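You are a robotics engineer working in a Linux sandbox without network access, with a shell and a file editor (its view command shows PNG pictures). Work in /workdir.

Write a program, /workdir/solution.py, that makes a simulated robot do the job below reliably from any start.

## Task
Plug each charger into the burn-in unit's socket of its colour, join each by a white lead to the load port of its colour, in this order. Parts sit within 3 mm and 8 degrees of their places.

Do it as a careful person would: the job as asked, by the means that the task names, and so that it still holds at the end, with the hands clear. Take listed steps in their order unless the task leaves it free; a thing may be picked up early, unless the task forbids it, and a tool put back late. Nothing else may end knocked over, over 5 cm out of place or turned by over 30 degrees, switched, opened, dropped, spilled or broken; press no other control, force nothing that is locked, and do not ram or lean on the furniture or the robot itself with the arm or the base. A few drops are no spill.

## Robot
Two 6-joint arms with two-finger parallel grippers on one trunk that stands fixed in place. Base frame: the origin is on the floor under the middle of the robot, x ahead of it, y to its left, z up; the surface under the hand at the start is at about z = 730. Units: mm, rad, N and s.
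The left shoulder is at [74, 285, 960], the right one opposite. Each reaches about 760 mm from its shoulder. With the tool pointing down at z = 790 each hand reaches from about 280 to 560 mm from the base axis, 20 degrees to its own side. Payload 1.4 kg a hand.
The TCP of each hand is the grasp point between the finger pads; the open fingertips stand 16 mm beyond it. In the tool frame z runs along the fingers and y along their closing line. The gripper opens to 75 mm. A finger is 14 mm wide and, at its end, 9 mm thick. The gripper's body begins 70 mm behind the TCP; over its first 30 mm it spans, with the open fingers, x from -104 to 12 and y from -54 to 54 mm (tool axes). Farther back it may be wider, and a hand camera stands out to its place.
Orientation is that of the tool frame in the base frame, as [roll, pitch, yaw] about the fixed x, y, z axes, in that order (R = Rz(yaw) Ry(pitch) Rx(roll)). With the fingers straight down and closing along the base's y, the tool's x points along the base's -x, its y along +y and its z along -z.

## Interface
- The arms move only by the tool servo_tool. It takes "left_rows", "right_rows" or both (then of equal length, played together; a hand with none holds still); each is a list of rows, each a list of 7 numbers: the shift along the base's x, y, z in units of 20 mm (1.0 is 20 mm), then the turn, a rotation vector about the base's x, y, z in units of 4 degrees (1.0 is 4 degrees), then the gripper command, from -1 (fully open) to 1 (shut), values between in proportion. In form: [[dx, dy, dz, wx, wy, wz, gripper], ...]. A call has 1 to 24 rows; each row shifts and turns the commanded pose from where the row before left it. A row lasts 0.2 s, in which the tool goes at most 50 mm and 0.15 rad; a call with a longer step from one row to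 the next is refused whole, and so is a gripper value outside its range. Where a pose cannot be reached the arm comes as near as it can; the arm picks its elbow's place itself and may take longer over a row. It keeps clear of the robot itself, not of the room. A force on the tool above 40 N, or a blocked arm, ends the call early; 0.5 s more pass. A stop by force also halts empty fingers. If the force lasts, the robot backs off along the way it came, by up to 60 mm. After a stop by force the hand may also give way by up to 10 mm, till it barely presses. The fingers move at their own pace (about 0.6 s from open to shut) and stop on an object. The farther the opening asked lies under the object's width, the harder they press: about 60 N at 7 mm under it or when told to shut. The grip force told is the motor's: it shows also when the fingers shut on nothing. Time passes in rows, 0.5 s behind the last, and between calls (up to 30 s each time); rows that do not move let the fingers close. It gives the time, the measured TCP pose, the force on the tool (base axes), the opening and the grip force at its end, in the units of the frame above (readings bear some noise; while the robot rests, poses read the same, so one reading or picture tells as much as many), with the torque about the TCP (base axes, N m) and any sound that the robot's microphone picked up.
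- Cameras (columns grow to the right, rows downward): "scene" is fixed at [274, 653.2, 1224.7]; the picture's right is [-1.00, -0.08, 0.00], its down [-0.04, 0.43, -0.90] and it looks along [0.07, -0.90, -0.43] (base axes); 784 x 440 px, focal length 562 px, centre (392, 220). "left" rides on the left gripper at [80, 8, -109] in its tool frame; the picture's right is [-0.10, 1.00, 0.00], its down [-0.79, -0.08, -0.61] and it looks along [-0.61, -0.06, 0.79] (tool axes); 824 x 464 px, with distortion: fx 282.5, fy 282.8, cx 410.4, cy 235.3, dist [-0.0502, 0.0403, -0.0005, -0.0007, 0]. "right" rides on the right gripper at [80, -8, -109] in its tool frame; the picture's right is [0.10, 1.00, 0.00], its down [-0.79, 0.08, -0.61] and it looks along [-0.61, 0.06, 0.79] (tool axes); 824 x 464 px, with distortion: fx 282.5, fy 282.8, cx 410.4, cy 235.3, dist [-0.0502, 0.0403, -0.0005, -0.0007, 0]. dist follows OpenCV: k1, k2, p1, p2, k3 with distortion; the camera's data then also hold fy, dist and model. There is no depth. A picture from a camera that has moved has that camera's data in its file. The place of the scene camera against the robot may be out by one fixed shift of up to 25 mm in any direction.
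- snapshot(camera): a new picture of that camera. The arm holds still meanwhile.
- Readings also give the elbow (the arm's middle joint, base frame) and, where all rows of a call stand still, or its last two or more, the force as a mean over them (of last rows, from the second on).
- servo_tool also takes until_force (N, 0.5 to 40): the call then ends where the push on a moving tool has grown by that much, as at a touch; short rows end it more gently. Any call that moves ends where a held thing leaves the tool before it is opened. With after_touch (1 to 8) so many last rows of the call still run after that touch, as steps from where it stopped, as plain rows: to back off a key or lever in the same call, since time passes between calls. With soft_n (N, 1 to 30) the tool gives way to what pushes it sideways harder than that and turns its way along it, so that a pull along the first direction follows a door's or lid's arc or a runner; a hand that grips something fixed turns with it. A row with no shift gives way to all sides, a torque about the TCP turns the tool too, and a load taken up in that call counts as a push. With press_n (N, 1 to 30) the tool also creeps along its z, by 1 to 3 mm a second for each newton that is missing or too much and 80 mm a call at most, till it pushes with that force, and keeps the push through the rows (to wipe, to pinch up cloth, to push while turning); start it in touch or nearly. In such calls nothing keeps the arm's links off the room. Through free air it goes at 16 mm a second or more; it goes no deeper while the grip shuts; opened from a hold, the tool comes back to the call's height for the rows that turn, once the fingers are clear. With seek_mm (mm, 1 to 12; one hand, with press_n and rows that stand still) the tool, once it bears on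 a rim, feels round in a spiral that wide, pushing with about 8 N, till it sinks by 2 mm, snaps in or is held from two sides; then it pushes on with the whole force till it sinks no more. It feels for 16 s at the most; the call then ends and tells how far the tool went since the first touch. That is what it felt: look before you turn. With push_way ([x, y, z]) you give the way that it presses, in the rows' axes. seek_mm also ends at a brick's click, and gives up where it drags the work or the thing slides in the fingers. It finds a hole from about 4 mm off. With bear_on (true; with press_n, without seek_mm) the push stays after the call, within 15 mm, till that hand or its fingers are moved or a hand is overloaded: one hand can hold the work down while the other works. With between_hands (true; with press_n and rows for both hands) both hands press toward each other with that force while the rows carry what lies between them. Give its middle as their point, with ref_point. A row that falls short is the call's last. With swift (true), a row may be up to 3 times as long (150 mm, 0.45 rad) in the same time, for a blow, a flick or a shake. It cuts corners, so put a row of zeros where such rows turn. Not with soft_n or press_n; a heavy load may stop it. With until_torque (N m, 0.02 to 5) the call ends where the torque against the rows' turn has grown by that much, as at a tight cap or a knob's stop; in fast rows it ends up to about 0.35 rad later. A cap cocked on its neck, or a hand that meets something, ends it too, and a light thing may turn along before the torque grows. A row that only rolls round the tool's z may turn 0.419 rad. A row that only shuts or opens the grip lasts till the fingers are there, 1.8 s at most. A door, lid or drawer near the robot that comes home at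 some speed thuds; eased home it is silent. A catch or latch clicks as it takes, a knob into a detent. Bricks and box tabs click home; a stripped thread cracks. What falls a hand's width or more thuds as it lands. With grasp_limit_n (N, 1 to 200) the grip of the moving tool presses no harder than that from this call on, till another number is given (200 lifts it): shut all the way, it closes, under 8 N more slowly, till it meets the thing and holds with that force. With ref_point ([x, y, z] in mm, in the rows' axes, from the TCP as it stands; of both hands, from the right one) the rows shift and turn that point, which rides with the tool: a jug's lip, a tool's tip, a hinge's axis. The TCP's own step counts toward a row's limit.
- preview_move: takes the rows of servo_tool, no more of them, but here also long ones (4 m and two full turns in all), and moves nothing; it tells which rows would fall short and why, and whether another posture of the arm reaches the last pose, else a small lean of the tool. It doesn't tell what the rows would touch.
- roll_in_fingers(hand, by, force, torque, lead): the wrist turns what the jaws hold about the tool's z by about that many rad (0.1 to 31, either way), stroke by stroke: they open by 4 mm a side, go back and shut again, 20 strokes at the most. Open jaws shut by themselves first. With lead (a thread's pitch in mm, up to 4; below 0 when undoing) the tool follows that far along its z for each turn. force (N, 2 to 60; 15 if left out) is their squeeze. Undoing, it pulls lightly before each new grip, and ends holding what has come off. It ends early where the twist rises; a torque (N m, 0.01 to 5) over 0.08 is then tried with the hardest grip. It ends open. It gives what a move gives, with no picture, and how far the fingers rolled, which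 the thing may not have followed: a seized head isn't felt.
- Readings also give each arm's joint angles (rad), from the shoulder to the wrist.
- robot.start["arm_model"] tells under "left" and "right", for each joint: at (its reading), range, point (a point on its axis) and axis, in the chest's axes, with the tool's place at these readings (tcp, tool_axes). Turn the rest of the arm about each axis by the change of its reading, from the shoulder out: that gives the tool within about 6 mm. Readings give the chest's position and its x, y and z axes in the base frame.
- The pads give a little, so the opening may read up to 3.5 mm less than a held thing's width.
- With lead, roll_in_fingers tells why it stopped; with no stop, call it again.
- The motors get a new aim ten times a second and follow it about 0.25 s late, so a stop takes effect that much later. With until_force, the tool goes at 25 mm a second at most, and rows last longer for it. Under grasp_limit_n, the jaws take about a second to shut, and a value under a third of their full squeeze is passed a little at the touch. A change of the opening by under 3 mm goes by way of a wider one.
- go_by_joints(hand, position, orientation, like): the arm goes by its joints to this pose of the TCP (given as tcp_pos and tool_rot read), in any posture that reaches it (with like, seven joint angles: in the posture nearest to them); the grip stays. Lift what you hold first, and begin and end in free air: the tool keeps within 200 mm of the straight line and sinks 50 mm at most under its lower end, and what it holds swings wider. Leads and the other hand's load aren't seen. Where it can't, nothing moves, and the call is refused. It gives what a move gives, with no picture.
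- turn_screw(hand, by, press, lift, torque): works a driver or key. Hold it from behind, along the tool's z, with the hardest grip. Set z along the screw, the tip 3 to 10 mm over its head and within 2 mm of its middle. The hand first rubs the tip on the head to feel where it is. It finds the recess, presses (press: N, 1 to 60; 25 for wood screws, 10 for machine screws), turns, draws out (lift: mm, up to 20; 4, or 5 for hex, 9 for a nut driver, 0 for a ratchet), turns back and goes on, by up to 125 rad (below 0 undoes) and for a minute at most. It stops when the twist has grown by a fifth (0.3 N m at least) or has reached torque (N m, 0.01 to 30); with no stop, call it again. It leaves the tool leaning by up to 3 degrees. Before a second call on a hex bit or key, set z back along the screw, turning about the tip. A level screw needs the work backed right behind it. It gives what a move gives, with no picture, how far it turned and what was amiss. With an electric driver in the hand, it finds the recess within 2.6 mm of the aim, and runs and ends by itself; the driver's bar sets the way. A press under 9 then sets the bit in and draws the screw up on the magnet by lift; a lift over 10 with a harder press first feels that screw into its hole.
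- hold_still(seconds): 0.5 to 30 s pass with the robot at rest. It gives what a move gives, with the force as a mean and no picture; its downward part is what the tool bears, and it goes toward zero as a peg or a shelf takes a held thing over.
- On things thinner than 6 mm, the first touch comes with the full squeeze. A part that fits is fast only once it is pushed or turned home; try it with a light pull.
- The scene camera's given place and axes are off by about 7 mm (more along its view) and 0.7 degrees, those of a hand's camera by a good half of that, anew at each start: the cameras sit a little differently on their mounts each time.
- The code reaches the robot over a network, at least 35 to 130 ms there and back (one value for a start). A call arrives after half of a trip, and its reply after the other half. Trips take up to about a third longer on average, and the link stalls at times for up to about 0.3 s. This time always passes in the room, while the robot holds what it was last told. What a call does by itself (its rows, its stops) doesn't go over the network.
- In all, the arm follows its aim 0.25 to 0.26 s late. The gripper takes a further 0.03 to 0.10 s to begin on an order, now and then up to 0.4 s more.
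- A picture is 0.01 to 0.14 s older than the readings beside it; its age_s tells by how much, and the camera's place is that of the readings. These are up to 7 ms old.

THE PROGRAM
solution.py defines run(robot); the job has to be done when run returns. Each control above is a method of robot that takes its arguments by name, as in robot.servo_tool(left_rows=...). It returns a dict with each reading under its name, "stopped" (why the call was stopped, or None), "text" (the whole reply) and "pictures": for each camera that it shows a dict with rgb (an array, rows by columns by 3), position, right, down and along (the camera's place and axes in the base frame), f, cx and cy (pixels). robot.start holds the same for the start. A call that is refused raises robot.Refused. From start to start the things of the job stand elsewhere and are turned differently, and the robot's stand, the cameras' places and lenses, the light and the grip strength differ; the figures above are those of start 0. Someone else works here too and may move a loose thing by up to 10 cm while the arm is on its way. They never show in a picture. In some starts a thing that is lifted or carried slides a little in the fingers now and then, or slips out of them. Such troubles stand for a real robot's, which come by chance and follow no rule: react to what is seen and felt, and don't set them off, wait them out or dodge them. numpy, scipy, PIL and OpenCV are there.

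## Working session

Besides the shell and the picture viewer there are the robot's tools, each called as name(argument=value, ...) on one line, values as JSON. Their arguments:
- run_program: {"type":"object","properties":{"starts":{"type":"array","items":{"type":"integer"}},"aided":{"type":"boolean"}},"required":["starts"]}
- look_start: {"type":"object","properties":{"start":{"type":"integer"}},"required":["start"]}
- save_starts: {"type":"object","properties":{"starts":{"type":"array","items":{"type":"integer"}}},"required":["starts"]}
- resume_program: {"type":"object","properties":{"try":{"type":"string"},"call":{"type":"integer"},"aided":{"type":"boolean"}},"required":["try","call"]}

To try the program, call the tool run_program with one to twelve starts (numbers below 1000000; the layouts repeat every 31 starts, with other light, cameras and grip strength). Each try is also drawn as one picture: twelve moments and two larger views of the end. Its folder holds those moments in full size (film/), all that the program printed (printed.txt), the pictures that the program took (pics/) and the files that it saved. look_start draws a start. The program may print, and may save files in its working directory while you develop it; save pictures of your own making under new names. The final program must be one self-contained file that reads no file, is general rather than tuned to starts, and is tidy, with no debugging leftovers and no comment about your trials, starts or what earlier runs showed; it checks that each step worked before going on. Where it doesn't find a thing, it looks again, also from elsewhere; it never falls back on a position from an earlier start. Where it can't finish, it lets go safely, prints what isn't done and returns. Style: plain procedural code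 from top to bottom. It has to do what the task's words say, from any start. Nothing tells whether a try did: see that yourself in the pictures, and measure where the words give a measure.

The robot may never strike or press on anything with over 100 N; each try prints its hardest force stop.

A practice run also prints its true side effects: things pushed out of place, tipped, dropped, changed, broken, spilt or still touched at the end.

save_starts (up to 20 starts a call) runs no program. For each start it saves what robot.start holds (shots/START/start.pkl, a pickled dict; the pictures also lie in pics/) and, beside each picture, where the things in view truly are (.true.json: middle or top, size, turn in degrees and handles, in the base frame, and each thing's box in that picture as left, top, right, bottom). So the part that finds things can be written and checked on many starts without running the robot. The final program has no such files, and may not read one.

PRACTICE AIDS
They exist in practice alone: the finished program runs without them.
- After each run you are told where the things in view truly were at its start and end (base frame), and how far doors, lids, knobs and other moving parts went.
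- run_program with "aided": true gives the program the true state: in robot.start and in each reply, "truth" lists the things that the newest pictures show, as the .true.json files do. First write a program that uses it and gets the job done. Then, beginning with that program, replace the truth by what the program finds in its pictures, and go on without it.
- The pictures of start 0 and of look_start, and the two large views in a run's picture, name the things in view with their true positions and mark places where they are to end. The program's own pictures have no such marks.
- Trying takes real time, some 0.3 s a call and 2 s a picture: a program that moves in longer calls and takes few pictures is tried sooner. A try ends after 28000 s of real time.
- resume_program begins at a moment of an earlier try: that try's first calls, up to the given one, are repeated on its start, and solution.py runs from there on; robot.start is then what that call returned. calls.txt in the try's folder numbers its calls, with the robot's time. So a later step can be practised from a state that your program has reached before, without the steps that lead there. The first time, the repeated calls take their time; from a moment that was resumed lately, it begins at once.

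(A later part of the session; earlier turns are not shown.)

run_program(starts=[0,1,2,3,4,5,6,7,8,9,10,11], aided=true)

```text
start 0: the program ran to its end; ended at 1059 s after 543 calls; force stops 0; side effects: none; picture: runs/016_start0/film.png
truly, at the start (base frame, mm): yellow charger middle [513.0, -128.0, 740.0], turned -67.0 degrees; blue charger middle [503.0, -332.0, 740.0], turned -87.0 degrees; orange charger middle [493.0, 44.0, 740.0], turned -122.0 degrees; purple charger middle [507.0, -26.0, 740.0], turned -87.0 degrees; pink charger middle [516.0, -240.0, 740.0], turned -94.0 degrees; white lead middle [381.0, 133.0, 733.0]; wide usb plug middle [463.0, 146.0, 735.0], turned -96.0 degrees; narrow usb plug middle [457.0, 104.0, 735.0], turned -96.0 degrees; white lead middle [312.0, -32.0, 733.0]; wide usb plug middle [379.0, 16.0, 735.0], turned -69.0 degrees; narrow usb plug middle [393.0, -24.0, 735.0], turned -69.0 degrees; white lead middle [319.0, -143.0, 733.0]; wide usb plug middle [401.0, -134.0, 735.0], turned -99.0 degrees; narrow usb plug middle [393.0, -175.0, 735.0], turned -99.0 degrees; white lead middle [317.0, -255.0, 733.0]; wide usb plug middle [393.0, -220.0, 735.0], turned -81.0 degrees
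truly, at the end (base frame, mm): yellow charger middle [556.0, 96.0, 758.0], turned -90.0 degrees; blue charger middle [556.0, -8.0, 758.0], turned -90.0 degrees; orange charger middle [556.0, -112.0, 757.0], turned -90.0 degrees; purple charger middle [556.0, -216.0, 757.0], turned -90.0 degrees; pink charger middle [556.0, -320.0, 757.0], turned -90.0 degrees; white lead middle [462.0, 52.0, 745.0]; wide usb plug middle [511.0, 96.0, 759.0], turned -90.0 degrees; narrow usb plug middle [555.0, 48.0, 757.0], turned -89.0 degrees; white lead middle [462.0, -51.0, 746.0]; wide usb plug middle [512.0, -7.0, 758.0], turned -91.0 degrees; narrow usb plug middle [555.0, -56.0, 758.0], turned -89.0 degrees; white lead middle [460.0, -152.0, 747.0]; wide usb plug middle [512.0, -112.0, 758.0], turned -90.0 degrees; narrow usb plug middle [554.0, -160.0, 758.0], turned -89.0 degrees; white lead middle [460.0, -255.0, 747.0]; wide usb plug middle [512.0, -216.0, 758.0], turned -90.0 degrees
All five chargers are plugged in and joined to their load ports.

start 1: the program ran to its end; ended at 1112 s after 595 calls; force stops 0; side effects: none; picture: runs/016_start1/film.png
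truly, at the start (base frame, mm): yellow charger middle [433.0, -155.0, 740.0], turned -87.0 degrees; blue charger middle [458.0, -397.0, 740.0], turned -89.0 degrees; orange charger middle [464.0, 29.0, 740.0], turned -109.0 degrees; purple charger middle [455.0, -90.0, 740.0], turned -78.0 degrees; pink charger middle [459.0, -292.0, 740.0], turned -114.0 degrees; white lead middle [278.0, 44.0, 733.0]; wide usb plug middle [342.0, 96.0, 735.0], turned -66.0 degrees; narrow usb plug middle [358.0, 57.0, 735.0], turned -66.0 degrees; white lead middle [290.0, -66.0, 733.0]; wide usb plug middle [372.0, -74.0, 735.0], turned -111.0 degrees; narrow usb plug middle [355.0, -113.0, 735.0], turned -111.0 degrees; white lead middle [238.0, -194.0, 733.0]; wide usb plug middle [315.0, -165.0, 735.0], turned -85.0 degrees; narrow usb plug middle [317.0, -207.0, 735.0], turned -85.0 degrees; white lead middle [276.0, -251.0, 733.0]; wide usb plug middle [358.0, -248.0, 735.0], turned -103.0 degrees
truly, at the end (base frame, mm): yellow charger middle [506.0, 46.0, 757.0], turned -90.0 degrees; blue charger middle [505.0, -58.0, 757.0], turned -91.0 degrees; orange charger middle [506.0, -162.0, 757.0], turned -90.0 degrees; purple charger middle [505.0, -266.0, 757.0], turned -91.0 degrees; pink charger middle [505.0, -370.0, 757.0], turned -89.0 degrees; white lead middle [412.0, 4.0, 745.0]; wide usb plug middle [462.0, 47.0, 758.0], turned -92.0 degrees; narrow usb plug middle [505.0, -2.0, 757.0], turned -90.0 degrees; white lead middle [410.0, -97.0, 746.0]; wide usb plug middle [462.0, -57.0, 758.0], turned -91.0 degrees; narrow usb plug middle [505.0, -106.0, 757.0], turned -90.0 degrees; white lead middle [410.0, -199.0, 745.0]; wide usb plug middle [462.0, -162.0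, 758.0], turned -90.0 degrees; narrow usb plug middle [505.0, -210.0, 757.0], turned -90.0 degrees; white lead middle [410.0, -305.0, 746.0]; wide usb plug middle [461.0, -265.0, 757.0], turned -91.0 degrees
All five chargers are plugged in and joined to their load ports.

start 2: the program ran to its end; ended at 1011 s after 536 calls; force stops 0; side effects: none; picture: runs/016_start2/film.png
truly, at the start (base frame, mm): yellow charger middle [491.0, -94.0, 740.0], turned -83.0 degrees; blue charger middle [518.0, -328.0, 740.0], turned -100.0 degrees; orange charger middle [496.0, 70.0, 740.0], turned -112.0 degrees; purple charger middle [491.0, -32.0, 740.0], turned -88.0 degrees; pink charger middle [506.0, -230.0, 740.0], turned -67.0 degrees; white lead middle [333.0, 80.0, 733.0]; wide usb plug middle [416.0, 79.0, 735.0], turned -106.0 degrees; narrow usb plug middle [403.0, 39.0, 735.0], turned -106.0 degrees; white lead middle [334.0, -54.0, 733.0]; wide usb plug middle [405.0, -11.0, 735.0], turned -74.0 degrees; narrow usb plug middle [415.0, -52.0, 735.0], turned -74.0 degrees; white lead middle [327.0, -145.0, 733.0]; wide usb plug middle [398.0, -104.0, 735.0], turned -76.0 degrees; narrow usb plug middle [408.0, -145.0, 735.0], turned -76.0 degrees; white lead middle [319.0, -241.0, 733.0]; wide usb plug middle [392.0, -202.0, 735.0], turned -77.0 degrees
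truly, at the end (base frame, mm): yellow charger middle [555.0, 96.0, 757.0], turned -90.0 degrees; blue charger middle [556.0, -8.0, 757.0], turned -90.0 degrees; orange charger middle [556.0, -112.0, 757.0], turned -90.0 degrees; purple charger middle [556.0, -216.0, 757.0], turned -90.0 degrees; pink charger middle [556.0, -320.0, 757.0], turned -90.0 degrees; white lead middle [460.0, 55.0, 746.0]; wide usb plug middle [512.0, 96.0, 758.0], turned -90.0 degrees; narrow usb plug middle [555.0, 48.0, 757.0], turned -89.0 degrees; white lead middle [460.0, -48.0, 746.0]; wide usb plug middle [511.0, -7.0, 758.0], turned -90.0 degrees; narrow usb plug middle [555.0, -56.0, 757.0], turned -90.0 degrees; white lead middle [460.0, -152.0, 746.0]; wide usb plug middle [512.0, -112.0, 758.0], turned -90.0 degrees; narrow usb plug middle [555.0, -160.0, 757.0], turned -90.0 degrees; white lead middle [460.0, -255.0, 747.0]; wide usb plug middle [512.0, -216.0, 758.0], turned -91.0 degrees
All five chargers are plugged in and joined to their load ports.

start 3: the program ran to its end; ended at 1073 s after 568 calls; force stops 0; side effects: none; picture: runs/016_start3/film.png
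truly, at the start (base frame, mm): yellow charger middle [486.0, -138.0, 740.0], turned -99.0 degrees; blue charger middle [500.0, -321.0, 740.0], turned -51.0 degrees; orange charger middle [488.0, 66.0, 740.0], turned -92.0 degrees; purple charger middle [497.0, -58.0, 740.0], turned -119.0 degrees; pink charger middle [522.0, -251.0, 740.0], turned -91.0 degrees; white lead middle [336.0, 95.0, 733.0]; wide usb plug middle [409.0, 135.0, 735.0], turned -76.0 degrees; narrow usb plug middle [417.0, 93.0, 735.0], turned -76.0 degrees; white lead middle [342.0, -22.0, 733.0]; wide usb plug middle [421.0, 0.0, 735.0], turned -89.0 degrees; narrow usb plug middle [420.0, -42.0, 735.0], turned -89.0 degrees; white lead middle [310.0, -124.0, 733.0]; wide usb plug middle [391.0, -113.0, 735.0], turned -97.0 degrees; narrow usb plug middle [385.0, -154.0, 735.0], turned -97.0 degrees; white lead middle [332.0, -227.0, 733.0]; wide usb plug middle [410.0, -201.0, 735.0], turned -87.0 degrees
truly, at the end (base frame, mm): yellow charger middle [556.0, 96.0, 757.0], turned -90.0 degrees; blue charger middle [556.0, -8.0, 757.0], turned -90.0 degrees; orange charger middle [555.0, -112.0, 757.0], turned -90.0 degrees; purple charger middle [556.0, -216.0, 757.0], turned -90.0 degrees; pink charger middle [556.0, -320.0, 758.0], turned -90.0 degrees; white lead middle [463.0, 51.0, 745.0]; wide usb plug middle [512.0, 96.0, 758.0], turned -91.0 degrees; narrow usb plug middle [554.0, 48.0, 757.0], turned -89.0 degrees; white lead middle [459.0, -47.0, 748.0]; wide usb plug middle [512.0, -7.0, 758.0], turned -91.0 degrees; narrow usb plug middle [554.0, -56.0, 758.0], turned -90.0 degrees; white lead middle [460.0, -151.0, 745.0]; wide usb plug middle [511.0, -111.0, 758.0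], turned -90.0 degrees; narrow usb plug middle [555.0, -160.0, 757.0], turned -90.0 degrees; white lead middle [460.0, -256.0, 746.0]; wide usb plug middle [512.0, -216.0, 758.0], turned -90.0 degrees
All five chargers are plugged in and joined to their load ports.

start 4: the program ran to its end; ended at 2216 s after 1103 calls; force stops 0; side effects: none; picture: runs/016_start4/film.png
truly, at the start (base frame, mm): yellow charger middle [446.0, -225.0, 740.0], turned -106.0 degrees; blue charger middle [454.0, -414.0, 740.0], turned -77.0 degrees; orange charger middle [468.0, -42.0, 740.0], turned -98.0 degrees; purple charger middle [441.0, -133.0, 740.0], turned -90.0 degrees; pink charger middle [466.0, -336.0, 740.0], turned -112.0 degrees; white lead middle [261.0, -81.0, 733.0]; wide usb plug middle [317.0, -21.0, 735.0], turned -59.0 degrees; narrow usb plug middle [338.0, -58.0, 735.0], turned -59.0 degrees; white lead middle [240.0, -169.0, 733.0]; wide usb plug middle [309.0, -124.0, 735.0], turned -72.0 degrees; narrow usb plug middle [321.0, -164.0, 735.0], turned -72.0 degrees; white lead middle [292.0, -276.0, 732.0]; wide usb plug middle [358.0, -231.0, 735.0], turned -65.0 degrees; narrow usb plug middle [375.0, -269.0, 735.0], turned -65.0 degrees; white lead middle [248.0, -354.0, 733.0]; wide usb plug middle [311.0, -301.0, 735.0], turned -65.0 degrees
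truly, at the end (base frame, mm): yellow charger middle [506.0, -4.0, 757.0], turned -90.0 degrees; blue charger middle [505.0, -109.0, 758.0], turned -89.0 degrees; orange charger middle [505.0, -213.0, 758.0], turned -89.0 degrees; purple charger middle [506.0, -316.0, 756.0], turned -90.0 degrees; pink charger middle [506.0, -420.0, 757.0], turned -90.0 degrees; white lead middle [260.0, -82.0, 733.0]; wide usb plug middle [317.0, -21.0, 735.0], turned -59.0 degrees; narrow usb plug middle [336.0, -59.0, 735.0], turned -58.0 degrees; white lead middle [410.0, -43.0, 745.0]; wide usb plug middle [461.0, -4.0, 757.0], turned -90.0 degrees; narrow usb plug middle [505.0, -52.0, 757.0], turned -89.0 degrees; white lead middle [466.0, -294.0, 749.0]; wide usb plug middle [455.0, -223.0, 741.0], turned -155.0 degrees; narrow usb plug middle [471.0, -221.0, 738.0], turned -168.0 degrees; white lead middle [412.0, -360.0, 743.0]; wide usb plug middle [462.0, -316.0, 755.0], turned -90.0 degrees
The work was broken off: call limit
Not done: the orange charger is not joined to its load port.
Not done: the purple charger is not joined to its load port.

start 5: the program ran to its end; ended at 1516 s after 795 calls; force stops 0; side effects: none; picture: runs/016_start5/film.png
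truly, at the start (base frame, mm): yellow charger middle [506.0, -188.0, 740.0], turned -78.0 degrees; blue charger middle [517.0, -358.0, 740.0], turned -100.0 degrees; orange charger middle [518.0, 20.0, 740.0], turned -75.0 degrees; purple charger middle [497.0, -74.0, 740.0], turned -94.0 degrees; pink charger middle [487.0, -293.0, 740.0], turned -75.0 degrees; white lead middle [323.0, 16.0, 733.0]; wide usb plug middle [399.0, 48.0, 735.0], turned -82.0 degrees; narrow usb plug middle [403.0, 6.0, 735.0], turned -82.0 degrees; white lead middle [276.0, -105.0, 733.0]; wide usb plug middle [354.0, -80.0, 735.0], turned -87.0 degrees; narrow usb plug middle [355.0, -122.0, 735.0], turned -87.0 degrees; white lead middle [314.0, -221.0, 733.0]; wide usb plug middle [388.0, -185.0, 735.0], turned -79.0 degrees; narrow usb plug middle [395.0, -226.0, 735.0], turned -79.0 degrees; white lead middle [299.0, -312.0, 733.0]; wide usb plug middle [373.0, -276.0, 735.0], turned -79.0 degrees
truly, at the end (base frame, mm): yellow charger middle [556.0, 46.0, 757.0], turned -90.0 degrees; blue charger middle [556.0, -58.0, 756.0], turned -90.0 degrees; orange charger middle [555.0, -162.0, 757.0], turned -91.0 degrees; purple charger middle [556.0, -266.0, 757.0], turned -90.0 degrees; pink charger middle [556.0, -370.0, 757.0], turned -90.0 degrees; white lead middle [460.0, 11.0, 746.0]; wide usb plug middle [512.0, 46.0, 758.0], turned -91.0 degrees; narrow usb plug middle [555.0, -2.0, 758.0], turned -91.0 degrees; white lead middle [460.0, -96.0, 744.0]; wide usb plug middle [512.0, -58.0, 754.0], turned -91.0 degrees; narrow usb plug middle [555.0, -106.0, 758.0], turned -90.0 degrees; white lead middle [459.0, -201.0, 748.0]; wide usb plug middle [511.0, -161.0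, 758.0], turned -90.0 degrees; narrow usb plug middle [554.0, -210.0, 758.0], turned -90.0 degrees; white lead middle [460.0, -306.0, 746.0]; wide usb plug middle [512.0, -266.0, 758.0], turned -90.0 degrees
All five chargers are plugged in and joined to their load ports.

start 6: the program ran to its end; ended at 969 s after 510 calls; force stops 0; side effects: none; picture: runs/016_start6/film.png
truly, at the start (base frame, mm): yellow charger middle [502.0, -122.0, 740.0], turned -74.0 degrees; blue charger middle [500.0, -338.0, 740.0], turned -110.0 degrees; orange charger middle [489.0, 42.0, 740.0], turned -68.0 degrees; purple charger middle [500.0, -46.0, 740.0], turned -71.0 degrees; pink charger middle [517.0, -244.0, 740.0], turned -90.0 degrees; white lead middle [363.0, 111.0, 733.0]; wide usb plug middle [438.0, 144.0, 735.0], turned -82.0 degrees; narrow usb plug middle [443.0, 102.0, 735.0], turned -82.0 degrees; white lead middle [327.0, -19.0, 733.0]; wide usb plug middle [405.0, 8.0, 735.0], turned -86.0 degrees; narrow usb plug middle [407.0, -34.0, 735.0], turned -86.0 degrees; white lead middle [316.0, -128.0, 733.0]; wide usb plug middle [398.0, -123.0, 735.0], turned -102.0 degrees; narrow usb plug middle [388.0, -164.0, 735.0], turned -102.0 degrees; white lead middle [338.0, -255.0, 733.0]; wide usb plug middle [416.0, -229.0, 735.0], turned -87.0 degrees
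truly, at the end (base frame, mm): yellow charger middle [556.0, 96.0, 757.0], turned -90.0 degrees; blue charger middle [556.0, -8.0, 757.0], turned -90.0 degrees; orange charger middle [556.0, -112.0, 757.0], turned -90.0 degrees; purple charger middle [556.0, -216.0, 757.0], turned -90.0 degrees; pink charger middle [555.0, -320.0, 757.0], turned -89.0 degrees; white lead middle [462.0, 53.0, 744.0]; wide usb plug middle [512.0, 96.0, 758.0], turned -90.0 degrees; narrow usb plug middle [555.0, 48.0, 757.0], turned -90.0 degrees; white lead middle [461.0, -48.0, 745.0]; wide usb plug middle [512.0, -8.0, 758.0], turned -89.0 degrees; narrow usb plug middle [555.0, -56.0, 757.0], turned -90.0 degrees; white lead middle [461.0, -152.0, 746.0]; wide usb plug middle [512.0, -112.0, 759.0], turned -90.0 degrees; narrow usb plug middle [555.0, -160.0, 757.0], turned -90.0 degrees; white lead middle [460.0, -256.0, 745.0]; wide usb plug middle [512.0, -216.0, 757.0], turned -90.0 degrees
All five chargers are plugged in and joined to their load ports.

start 7: the program ran to its end; ended at 2073 s after 1102 calls; force stops 0; side effects: none; picture: runs/016_start7/film.png
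truly, at the start (base frame, mm): yellow charger middle [449.0, -198.0, 740.0], turned -92.0 degrees; blue charger middle [440.0, -400.0, 740.0], turned -98.0 degrees; orange charger middle [465.0, -21.0, 740.0], turned -84.0 degrees; purple charger middle [465.0, -114.0, 740.0], turned -74.0 degrees; pink charger middle [459.0, -332.0, 740.0], turned -89.0 degrees; white lead middle [270.0, -54.0, 733.0]; wide usb plug middle [329.0, 3.0, 735.0], turned -61.0 degrees; narrow usb plug middle [349.0, -34.0, 735.0], turned -61.0 degrees; white lead middle [265.0, -137.0, 733.0]; wide usb plug middle [343.0, -110.0, 735.0], turned -86.0 degrees; narrow usb plug middle [344.0, -152.0, 735.0], turned -86.0 degrees; white lead middle [256.0, -200.0, 733.0]; wide usb plug middle [337.0, -213.0, 735.0], turned -114.0 degrees; narrow usb plug middle [319.0, -251.0, 735.0], turned -114.0 degrees; white lead middle [279.0, -328.0, 733.0]; wide usb plug middle [361.0, -319.0, 735.0], turned -99.0 degrees
truly, at the end (base frame, mm): yellow charger middle [505.0, -4.0, 757.0], turned -90.0 degrees; blue charger middle [506.0, -108.0, 757.0], turned -90.0 degrees; orange charger middle [505.0, -212.0, 757.0], turned -90.0 degrees; purple charger middle [506.0, -316.0, 757.0], turned -90.0 degrees; pink charger middle [506.0, -420.0, 757.0], turned -89.0 degrees; white lead middle [412.0, -48.0, 744.0]; wide usb plug middle [462.0, -3.0, 757.0], turned -90.0 degrees; narrow usb plug middle [505.0, -52.0, 757.0], turned -90.0 degrees; white lead middle [410.0, -147.0, 745.0]; wide usb plug middle [462.0, -108.0, 758.0], turned -90.0 degrees; narrow usb plug middle [505.0, -156.0, 757.0], turned -90.0 degrees; white lead middle [409.0, -250.0, 746.0]; wide usb plug middle [461.0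, -212.0, 758.0], turned -89.0 degrees; narrow usb plug middle [504.0, -260.0, 758.0], turned -89.0 degrees; white lead middle [411.0, -357.0, 744.0]; wide usb plug middle [462.0, -316.0, 756.0], turned -90.0 degrees
The work was broken off: call limit
Not done: the purple charger is not joined to its load port.

start 8: the program ran to its end; ended at 1155 s after 622 calls; force stops 0; side effects: none; picture: runs/016_start8/film.png
truly, at the start (base frame, mm): yellow charger middle [519.0, -125.0, 740.0], turned -88.0 degrees; blue charger middle [515.0, -296.0, 740.0], turned -90.0 degrees; orange charger middle [519.0, 50.0, 740.0], turned -94.0 degrees; purple charger middle [506.0, -34.0, 740.0], turned -74.0 degrees; pink charger middle [517.0, -233.0, 740.0], turned -103.0 degrees; white lead middle [422.0, 140.0, 733.0]; wide usb plug middle [501.0, 161.0, 735.0], turned -91.0 degrees; narrow usb plug middle [499.0, 119.0, 735.0], turned -91.0 degrees; white lead middle [314.0, 3.0, 733.0]; wide usb plug middle [392.0, 29.0, 735.0], turned -87.0 degrees; narrow usb plug middle [393.0, -13.0, 735.0], turned -87.0 degrees; white lead middle [333.0, -114.0, 733.0]; wide usb plug middle [414.0, -99.0, 735.0], turned -94.0 degrees; narrow usb plug middle [409.0, -141.0, 735.0], turned -94.0 degrees; white lead middle [307.0, -238.0, 733.0]; wide usb plug middle [385.0, -213.0, 735.0], turned -87.0 degrees
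truly, at the end (base frame, mm): yellow charger middle [556.0, 96.0, 758.0], turned -90.0 degrees; blue charger middle [556.0, -8.0, 758.0], turned -90.0 degrees; orange charger middle [555.0, -112.0, 757.0], turned -90.0 degrees; purple charger middle [556.0, -216.0, 757.0], turned -90.0 degrees; pink charger middle [556.0, -320.0, 757.0], turned -89.0 degrees; white lead middle [462.0, 55.0, 745.0]; wide usb plug middle [512.0, 97.0, 759.0], turned -92.0 degrees; narrow usb plug middle [555.0, 48.0, 757.0], turned -90.0 degrees; white lead middle [461.0, -52.0, 745.0]; wide usb plug middle [511.0, -8.0, 758.0], turned -90.0 degrees; narrow usb plug middle [554.0, -57.0, 757.0], turned -88.0 degrees; white lead middle [460.0, -153.0, 745.0]; wide usb plug middle [511.0, -112.0, 758.0], turned -89.0 degrees; narrow usb plug middle [555.0, -160.0, 757.0], turned -90.0 degrees; white lead middle [460.0, -257.0, 745.0]; wide usb plug middle [512.0, -216.0, 757.0], turned -89.0 degrees
All five chargers are plugged in and joined to their load ports.

start 9: the program ran to its end; ended at 1029 s after 538 calls; force stops 0; side effects: none; picture: runs/016_start9/film.png
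truly, at the start (base frame, mm): yellow charger middle [493.0, -97.0, 740.0], turned -85.0 degrees; blue charger middle [514.0, -324.0, 740.0], turned -74.0 degrees; orange charger middle [480.0, 41.0, 740.0], turned -91.0 degrees; purple charger middle [492.0, -29.0, 740.0], turned -89.0 degrees; pink charger middle [491.0, -232.0, 740.0], turned -80.0 degrees; white lead middle [253.0, 69.0, 733.0]; wide usb plug middle [336.0, 70.0, 735.0], turned -104.0 degrees; narrow usb plug middle [324.0, 30.0, 735.0], turned -104.0 degrees; white lead middle [301.0, -71.0, 733.0]; wide usb plug middle [369.0, -25.0, 735.0], turned -71.0 degrees; narrow usb plug middle [382.0, -65.0, 735.0], turned -71.0 degrees; white lead middle [322.0, -154.0, 733.0]; wide usb plug middle [402.0, -132.0, 735.0], turned -90.0 degrees; narrow usb plug middle [401.0, -175.0, 735.0], turned -90.0 degrees; white lead middle [314.0, -286.0, 733.0]; wide usb plug middle [379.0, -235.0, 735.0], turned -67.0 degrees
truly, at the end (base frame, mm): yellow charger middle [556.0, 96.0, 757.0], turned -90.0 degrees; blue charger middle [556.0, -8.0, 757.0], turned -90.0 degrees; orange charger middle [556.0, -112.0, 757.0], turned -90.0 degrees; purple charger middle [556.0, -216.0, 757.0], turned -90.0 degrees; pink charger middle [556.0, -320.0, 757.0], turned -90.0 degrees; white lead middle [459.0, 58.0, 744.0]; wide usb plug middle [511.0, 96.0, 758.0], turned -91.0 degrees; narrow usb plug middle [554.0, 48.0, 757.0], turned -90.0 degrees; white lead middle [460.0, -46.0, 745.0]; wide usb plug middle [512.0, -7.0, 758.0], turned -91.0 degrees; narrow usb plug middle [555.0, -56.0, 757.0], turned -90.0 degrees; white lead middle [460.0, -152.0, 745.0]; wide usb plug middle [512.0, -112.0, 758.0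], turned -90.0 degrees; narrow usb plug middle [555.0, -160.0, 757.0], turned -90.0 degrees; white lead middle [460.0, -255.0, 747.0]; wide usb plug middle [512.0, -215.0, 758.0], turned -90.0 degrees
All five chargers are plugged in and joined to their load ports.

start 10: the program ran to its end; ended at 1759 s after 1101 calls; force stops 0; side effects: none; picture: runs/016_start10/film.png
truly, at the start (base frame, mm): yellow charger middle [494.0, -233.0, 740.0], turned -115.0 degrees; blue charger middle [522.0, -446.0, 740.0], turned -96.0 degrees; orange charger middle [514.0, -63.0, 740.0], turned -98.0 degrees; purple charger middle [500.0, -154.0, 740.0], turned -66.0 degrees; pink charger middle [510.0, -382.0, 740.0], turned -82.0 degrees; white lead middle [407.0, 62.0, 733.0]; wide usb plug middle [488.0, 51.0, 735.0], turned -113.0 degrees; narrow usb plug middle [471.0, 13.0, 735.0], turned -113.0 degrees; white lead middle [340.0, -16.0, 733.0]; wide usb plug middle [420.0, -36.0, 735.0], turned -119.0 degrees; narrow usb plug middle [398.0, -72.0, 735.0], turned -119.0 degrees; white lead middle [299.0, -197.0, 733.0]; wide usb plug middle [380.0, -181.0, 735.0], turned -94.0 degrees; narrow usb plug middle [376.0, -223.0, 735.0], turned -94.0 degrees; white lead middle [349.0, -322.0, 733.0]; wide usb plug middle [431.0, -320.0, 735.0], turned -104.0 degrees
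truly, at the end (base frame, mm): yellow charger middle [556.0, -4.0, 757.0], turned -90.0 degrees; blue charger middle [555.0, -107.0, 758.0], turned -91.0 degrees; orange charger middle [555.0, -212.0, 757.0], turned -90.0 degrees; purple charger middle [556.0, -316.0, 757.0], turned -90.0 degrees; pink charger middle [556.0, -420.0, 757.0], turned -90.0 degrees; white lead middle [407.0, 62.0, 733.0]; wide usb plug middle [488.0, 51.0, 735.0], turned -113.0 degrees; narrow usb plug middle [471.0, 13.0, 735.0], turned -113.0 degrees; white lead middle [340.0, -16.0, 733.0]; wide usb plug middle [420.0, -36.0, 735.0], turned -119.0 degrees; narrow usb plug middle [398.0, -72.0, 735.0], turned -119.0 degrees; white lead middle [472.0, -279.0, 753.0]; wide usb plug middle [511.0, -242.0, 739.0], turned 162.0 degrees; narrow usb plug middle [555.0, -260.0, 756.0], turned -90.0 degrees; white lead middle [460.0, -351.0, 742.0]; wide usb plug middle [512.0, -316.0, 757.0], turned -90.0 degrees
The work was broken off: call limit
Not done: the orange charger is not joined to its load port.
Not done: the yellow charger is not joined to its load port.
Not done: the blue charger is not joined to its load port.
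Not done: the purple charger is not joined to its load port.

start 11: the program ran to its end; ended at 1190 s after 596 calls; force stops 0; side effects: none; picture: runs/016_start11/film.png
truly, at the start (base frame, mm): yellow charger middle [502.0, -148.0, 740.0], turned -103.0 degrees; blue charger middle [498.0, -313.0, 740.0], turned -80.0 degrees; orange charger middle [505.0, 57.0, 740.0], turned -108.0 degrees; purple charger middle [500.0, -46.0, 740.0], turned -106.0 degrees; pink charger middle [512.0, -235.0, 740.0], turned -96.0 degrees; white lead middle [297.0, 87.0, 733.0]; wide usb plug middle [375.0, 114.0, 735.0], turned -87.0 degrees; narrow usb plug middle [376.0, 71.0, 735.0], turned -87.0 degrees; white lead middle [309.0, -15.0, 733.0]; wide usb plug middle [390.0, 15.0, 735.0], turned -77.0 degrees; narrow usb plug middle [384.0, -27.0, 735.0], turned -84.0 degrees; white lead middle [328.0, -103.0, 733.0]; wide usb plug middle [405.0, -125.0, 735.0], turned -118.0 degrees; narrow usb plug middle [386.0, -161.0, 735.0], turned -122.0 degrees; white lead middle [356.0, -215.0, 733.0]; wide usb plug middle [436.0, -232.0, 735.0], turned -117.0 degrees
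truly, at the end (base frame, mm): yellow charger middle [556.0, 96.0, 757.0], turned -90.0 degrees; blue charger middle [556.0, -8.0, 757.0], turned -90.0 degrees; orange charger middle [555.0, -112.0, 757.0], turned -90.0 degrees; purple charger middle [556.0, -216.0, 757.0], turned -90.0 degrees; pink charger middle [555.0, -320.0, 757.0], turned -90.0 degrees; white lead middle [460.0, 60.0, 745.0]; wide usb plug middle [512.0, 97.0, 757.0], turned -93.0 degrees; narrow usb plug middle [555.0, 48.0, 757.0], turned -90.0 degrees; white lead middle [460.0, -47.0, 746.0]; wide usb plug middle [512.0, -8.0, 759.0], turned -90.0 degrees; narrow usb plug middle [555.0, -56.0, 758.0], turned -90.0 degrees; white lead middle [459.0, -151.0, 745.0]; wide usb plug middle [511.0, -113.0, 757.0], turned -89.0 degrees; narrow usb plug middle [554.0, -160.0, 758.0], turned -89.0 degrees; white lead middle [460.0, -257.0, 748.0]; wide usb plug middle [511.0, -217.0, 758.0], turned -88.0 degrees
All five chargers are plugged in and joined to their load ports.
```

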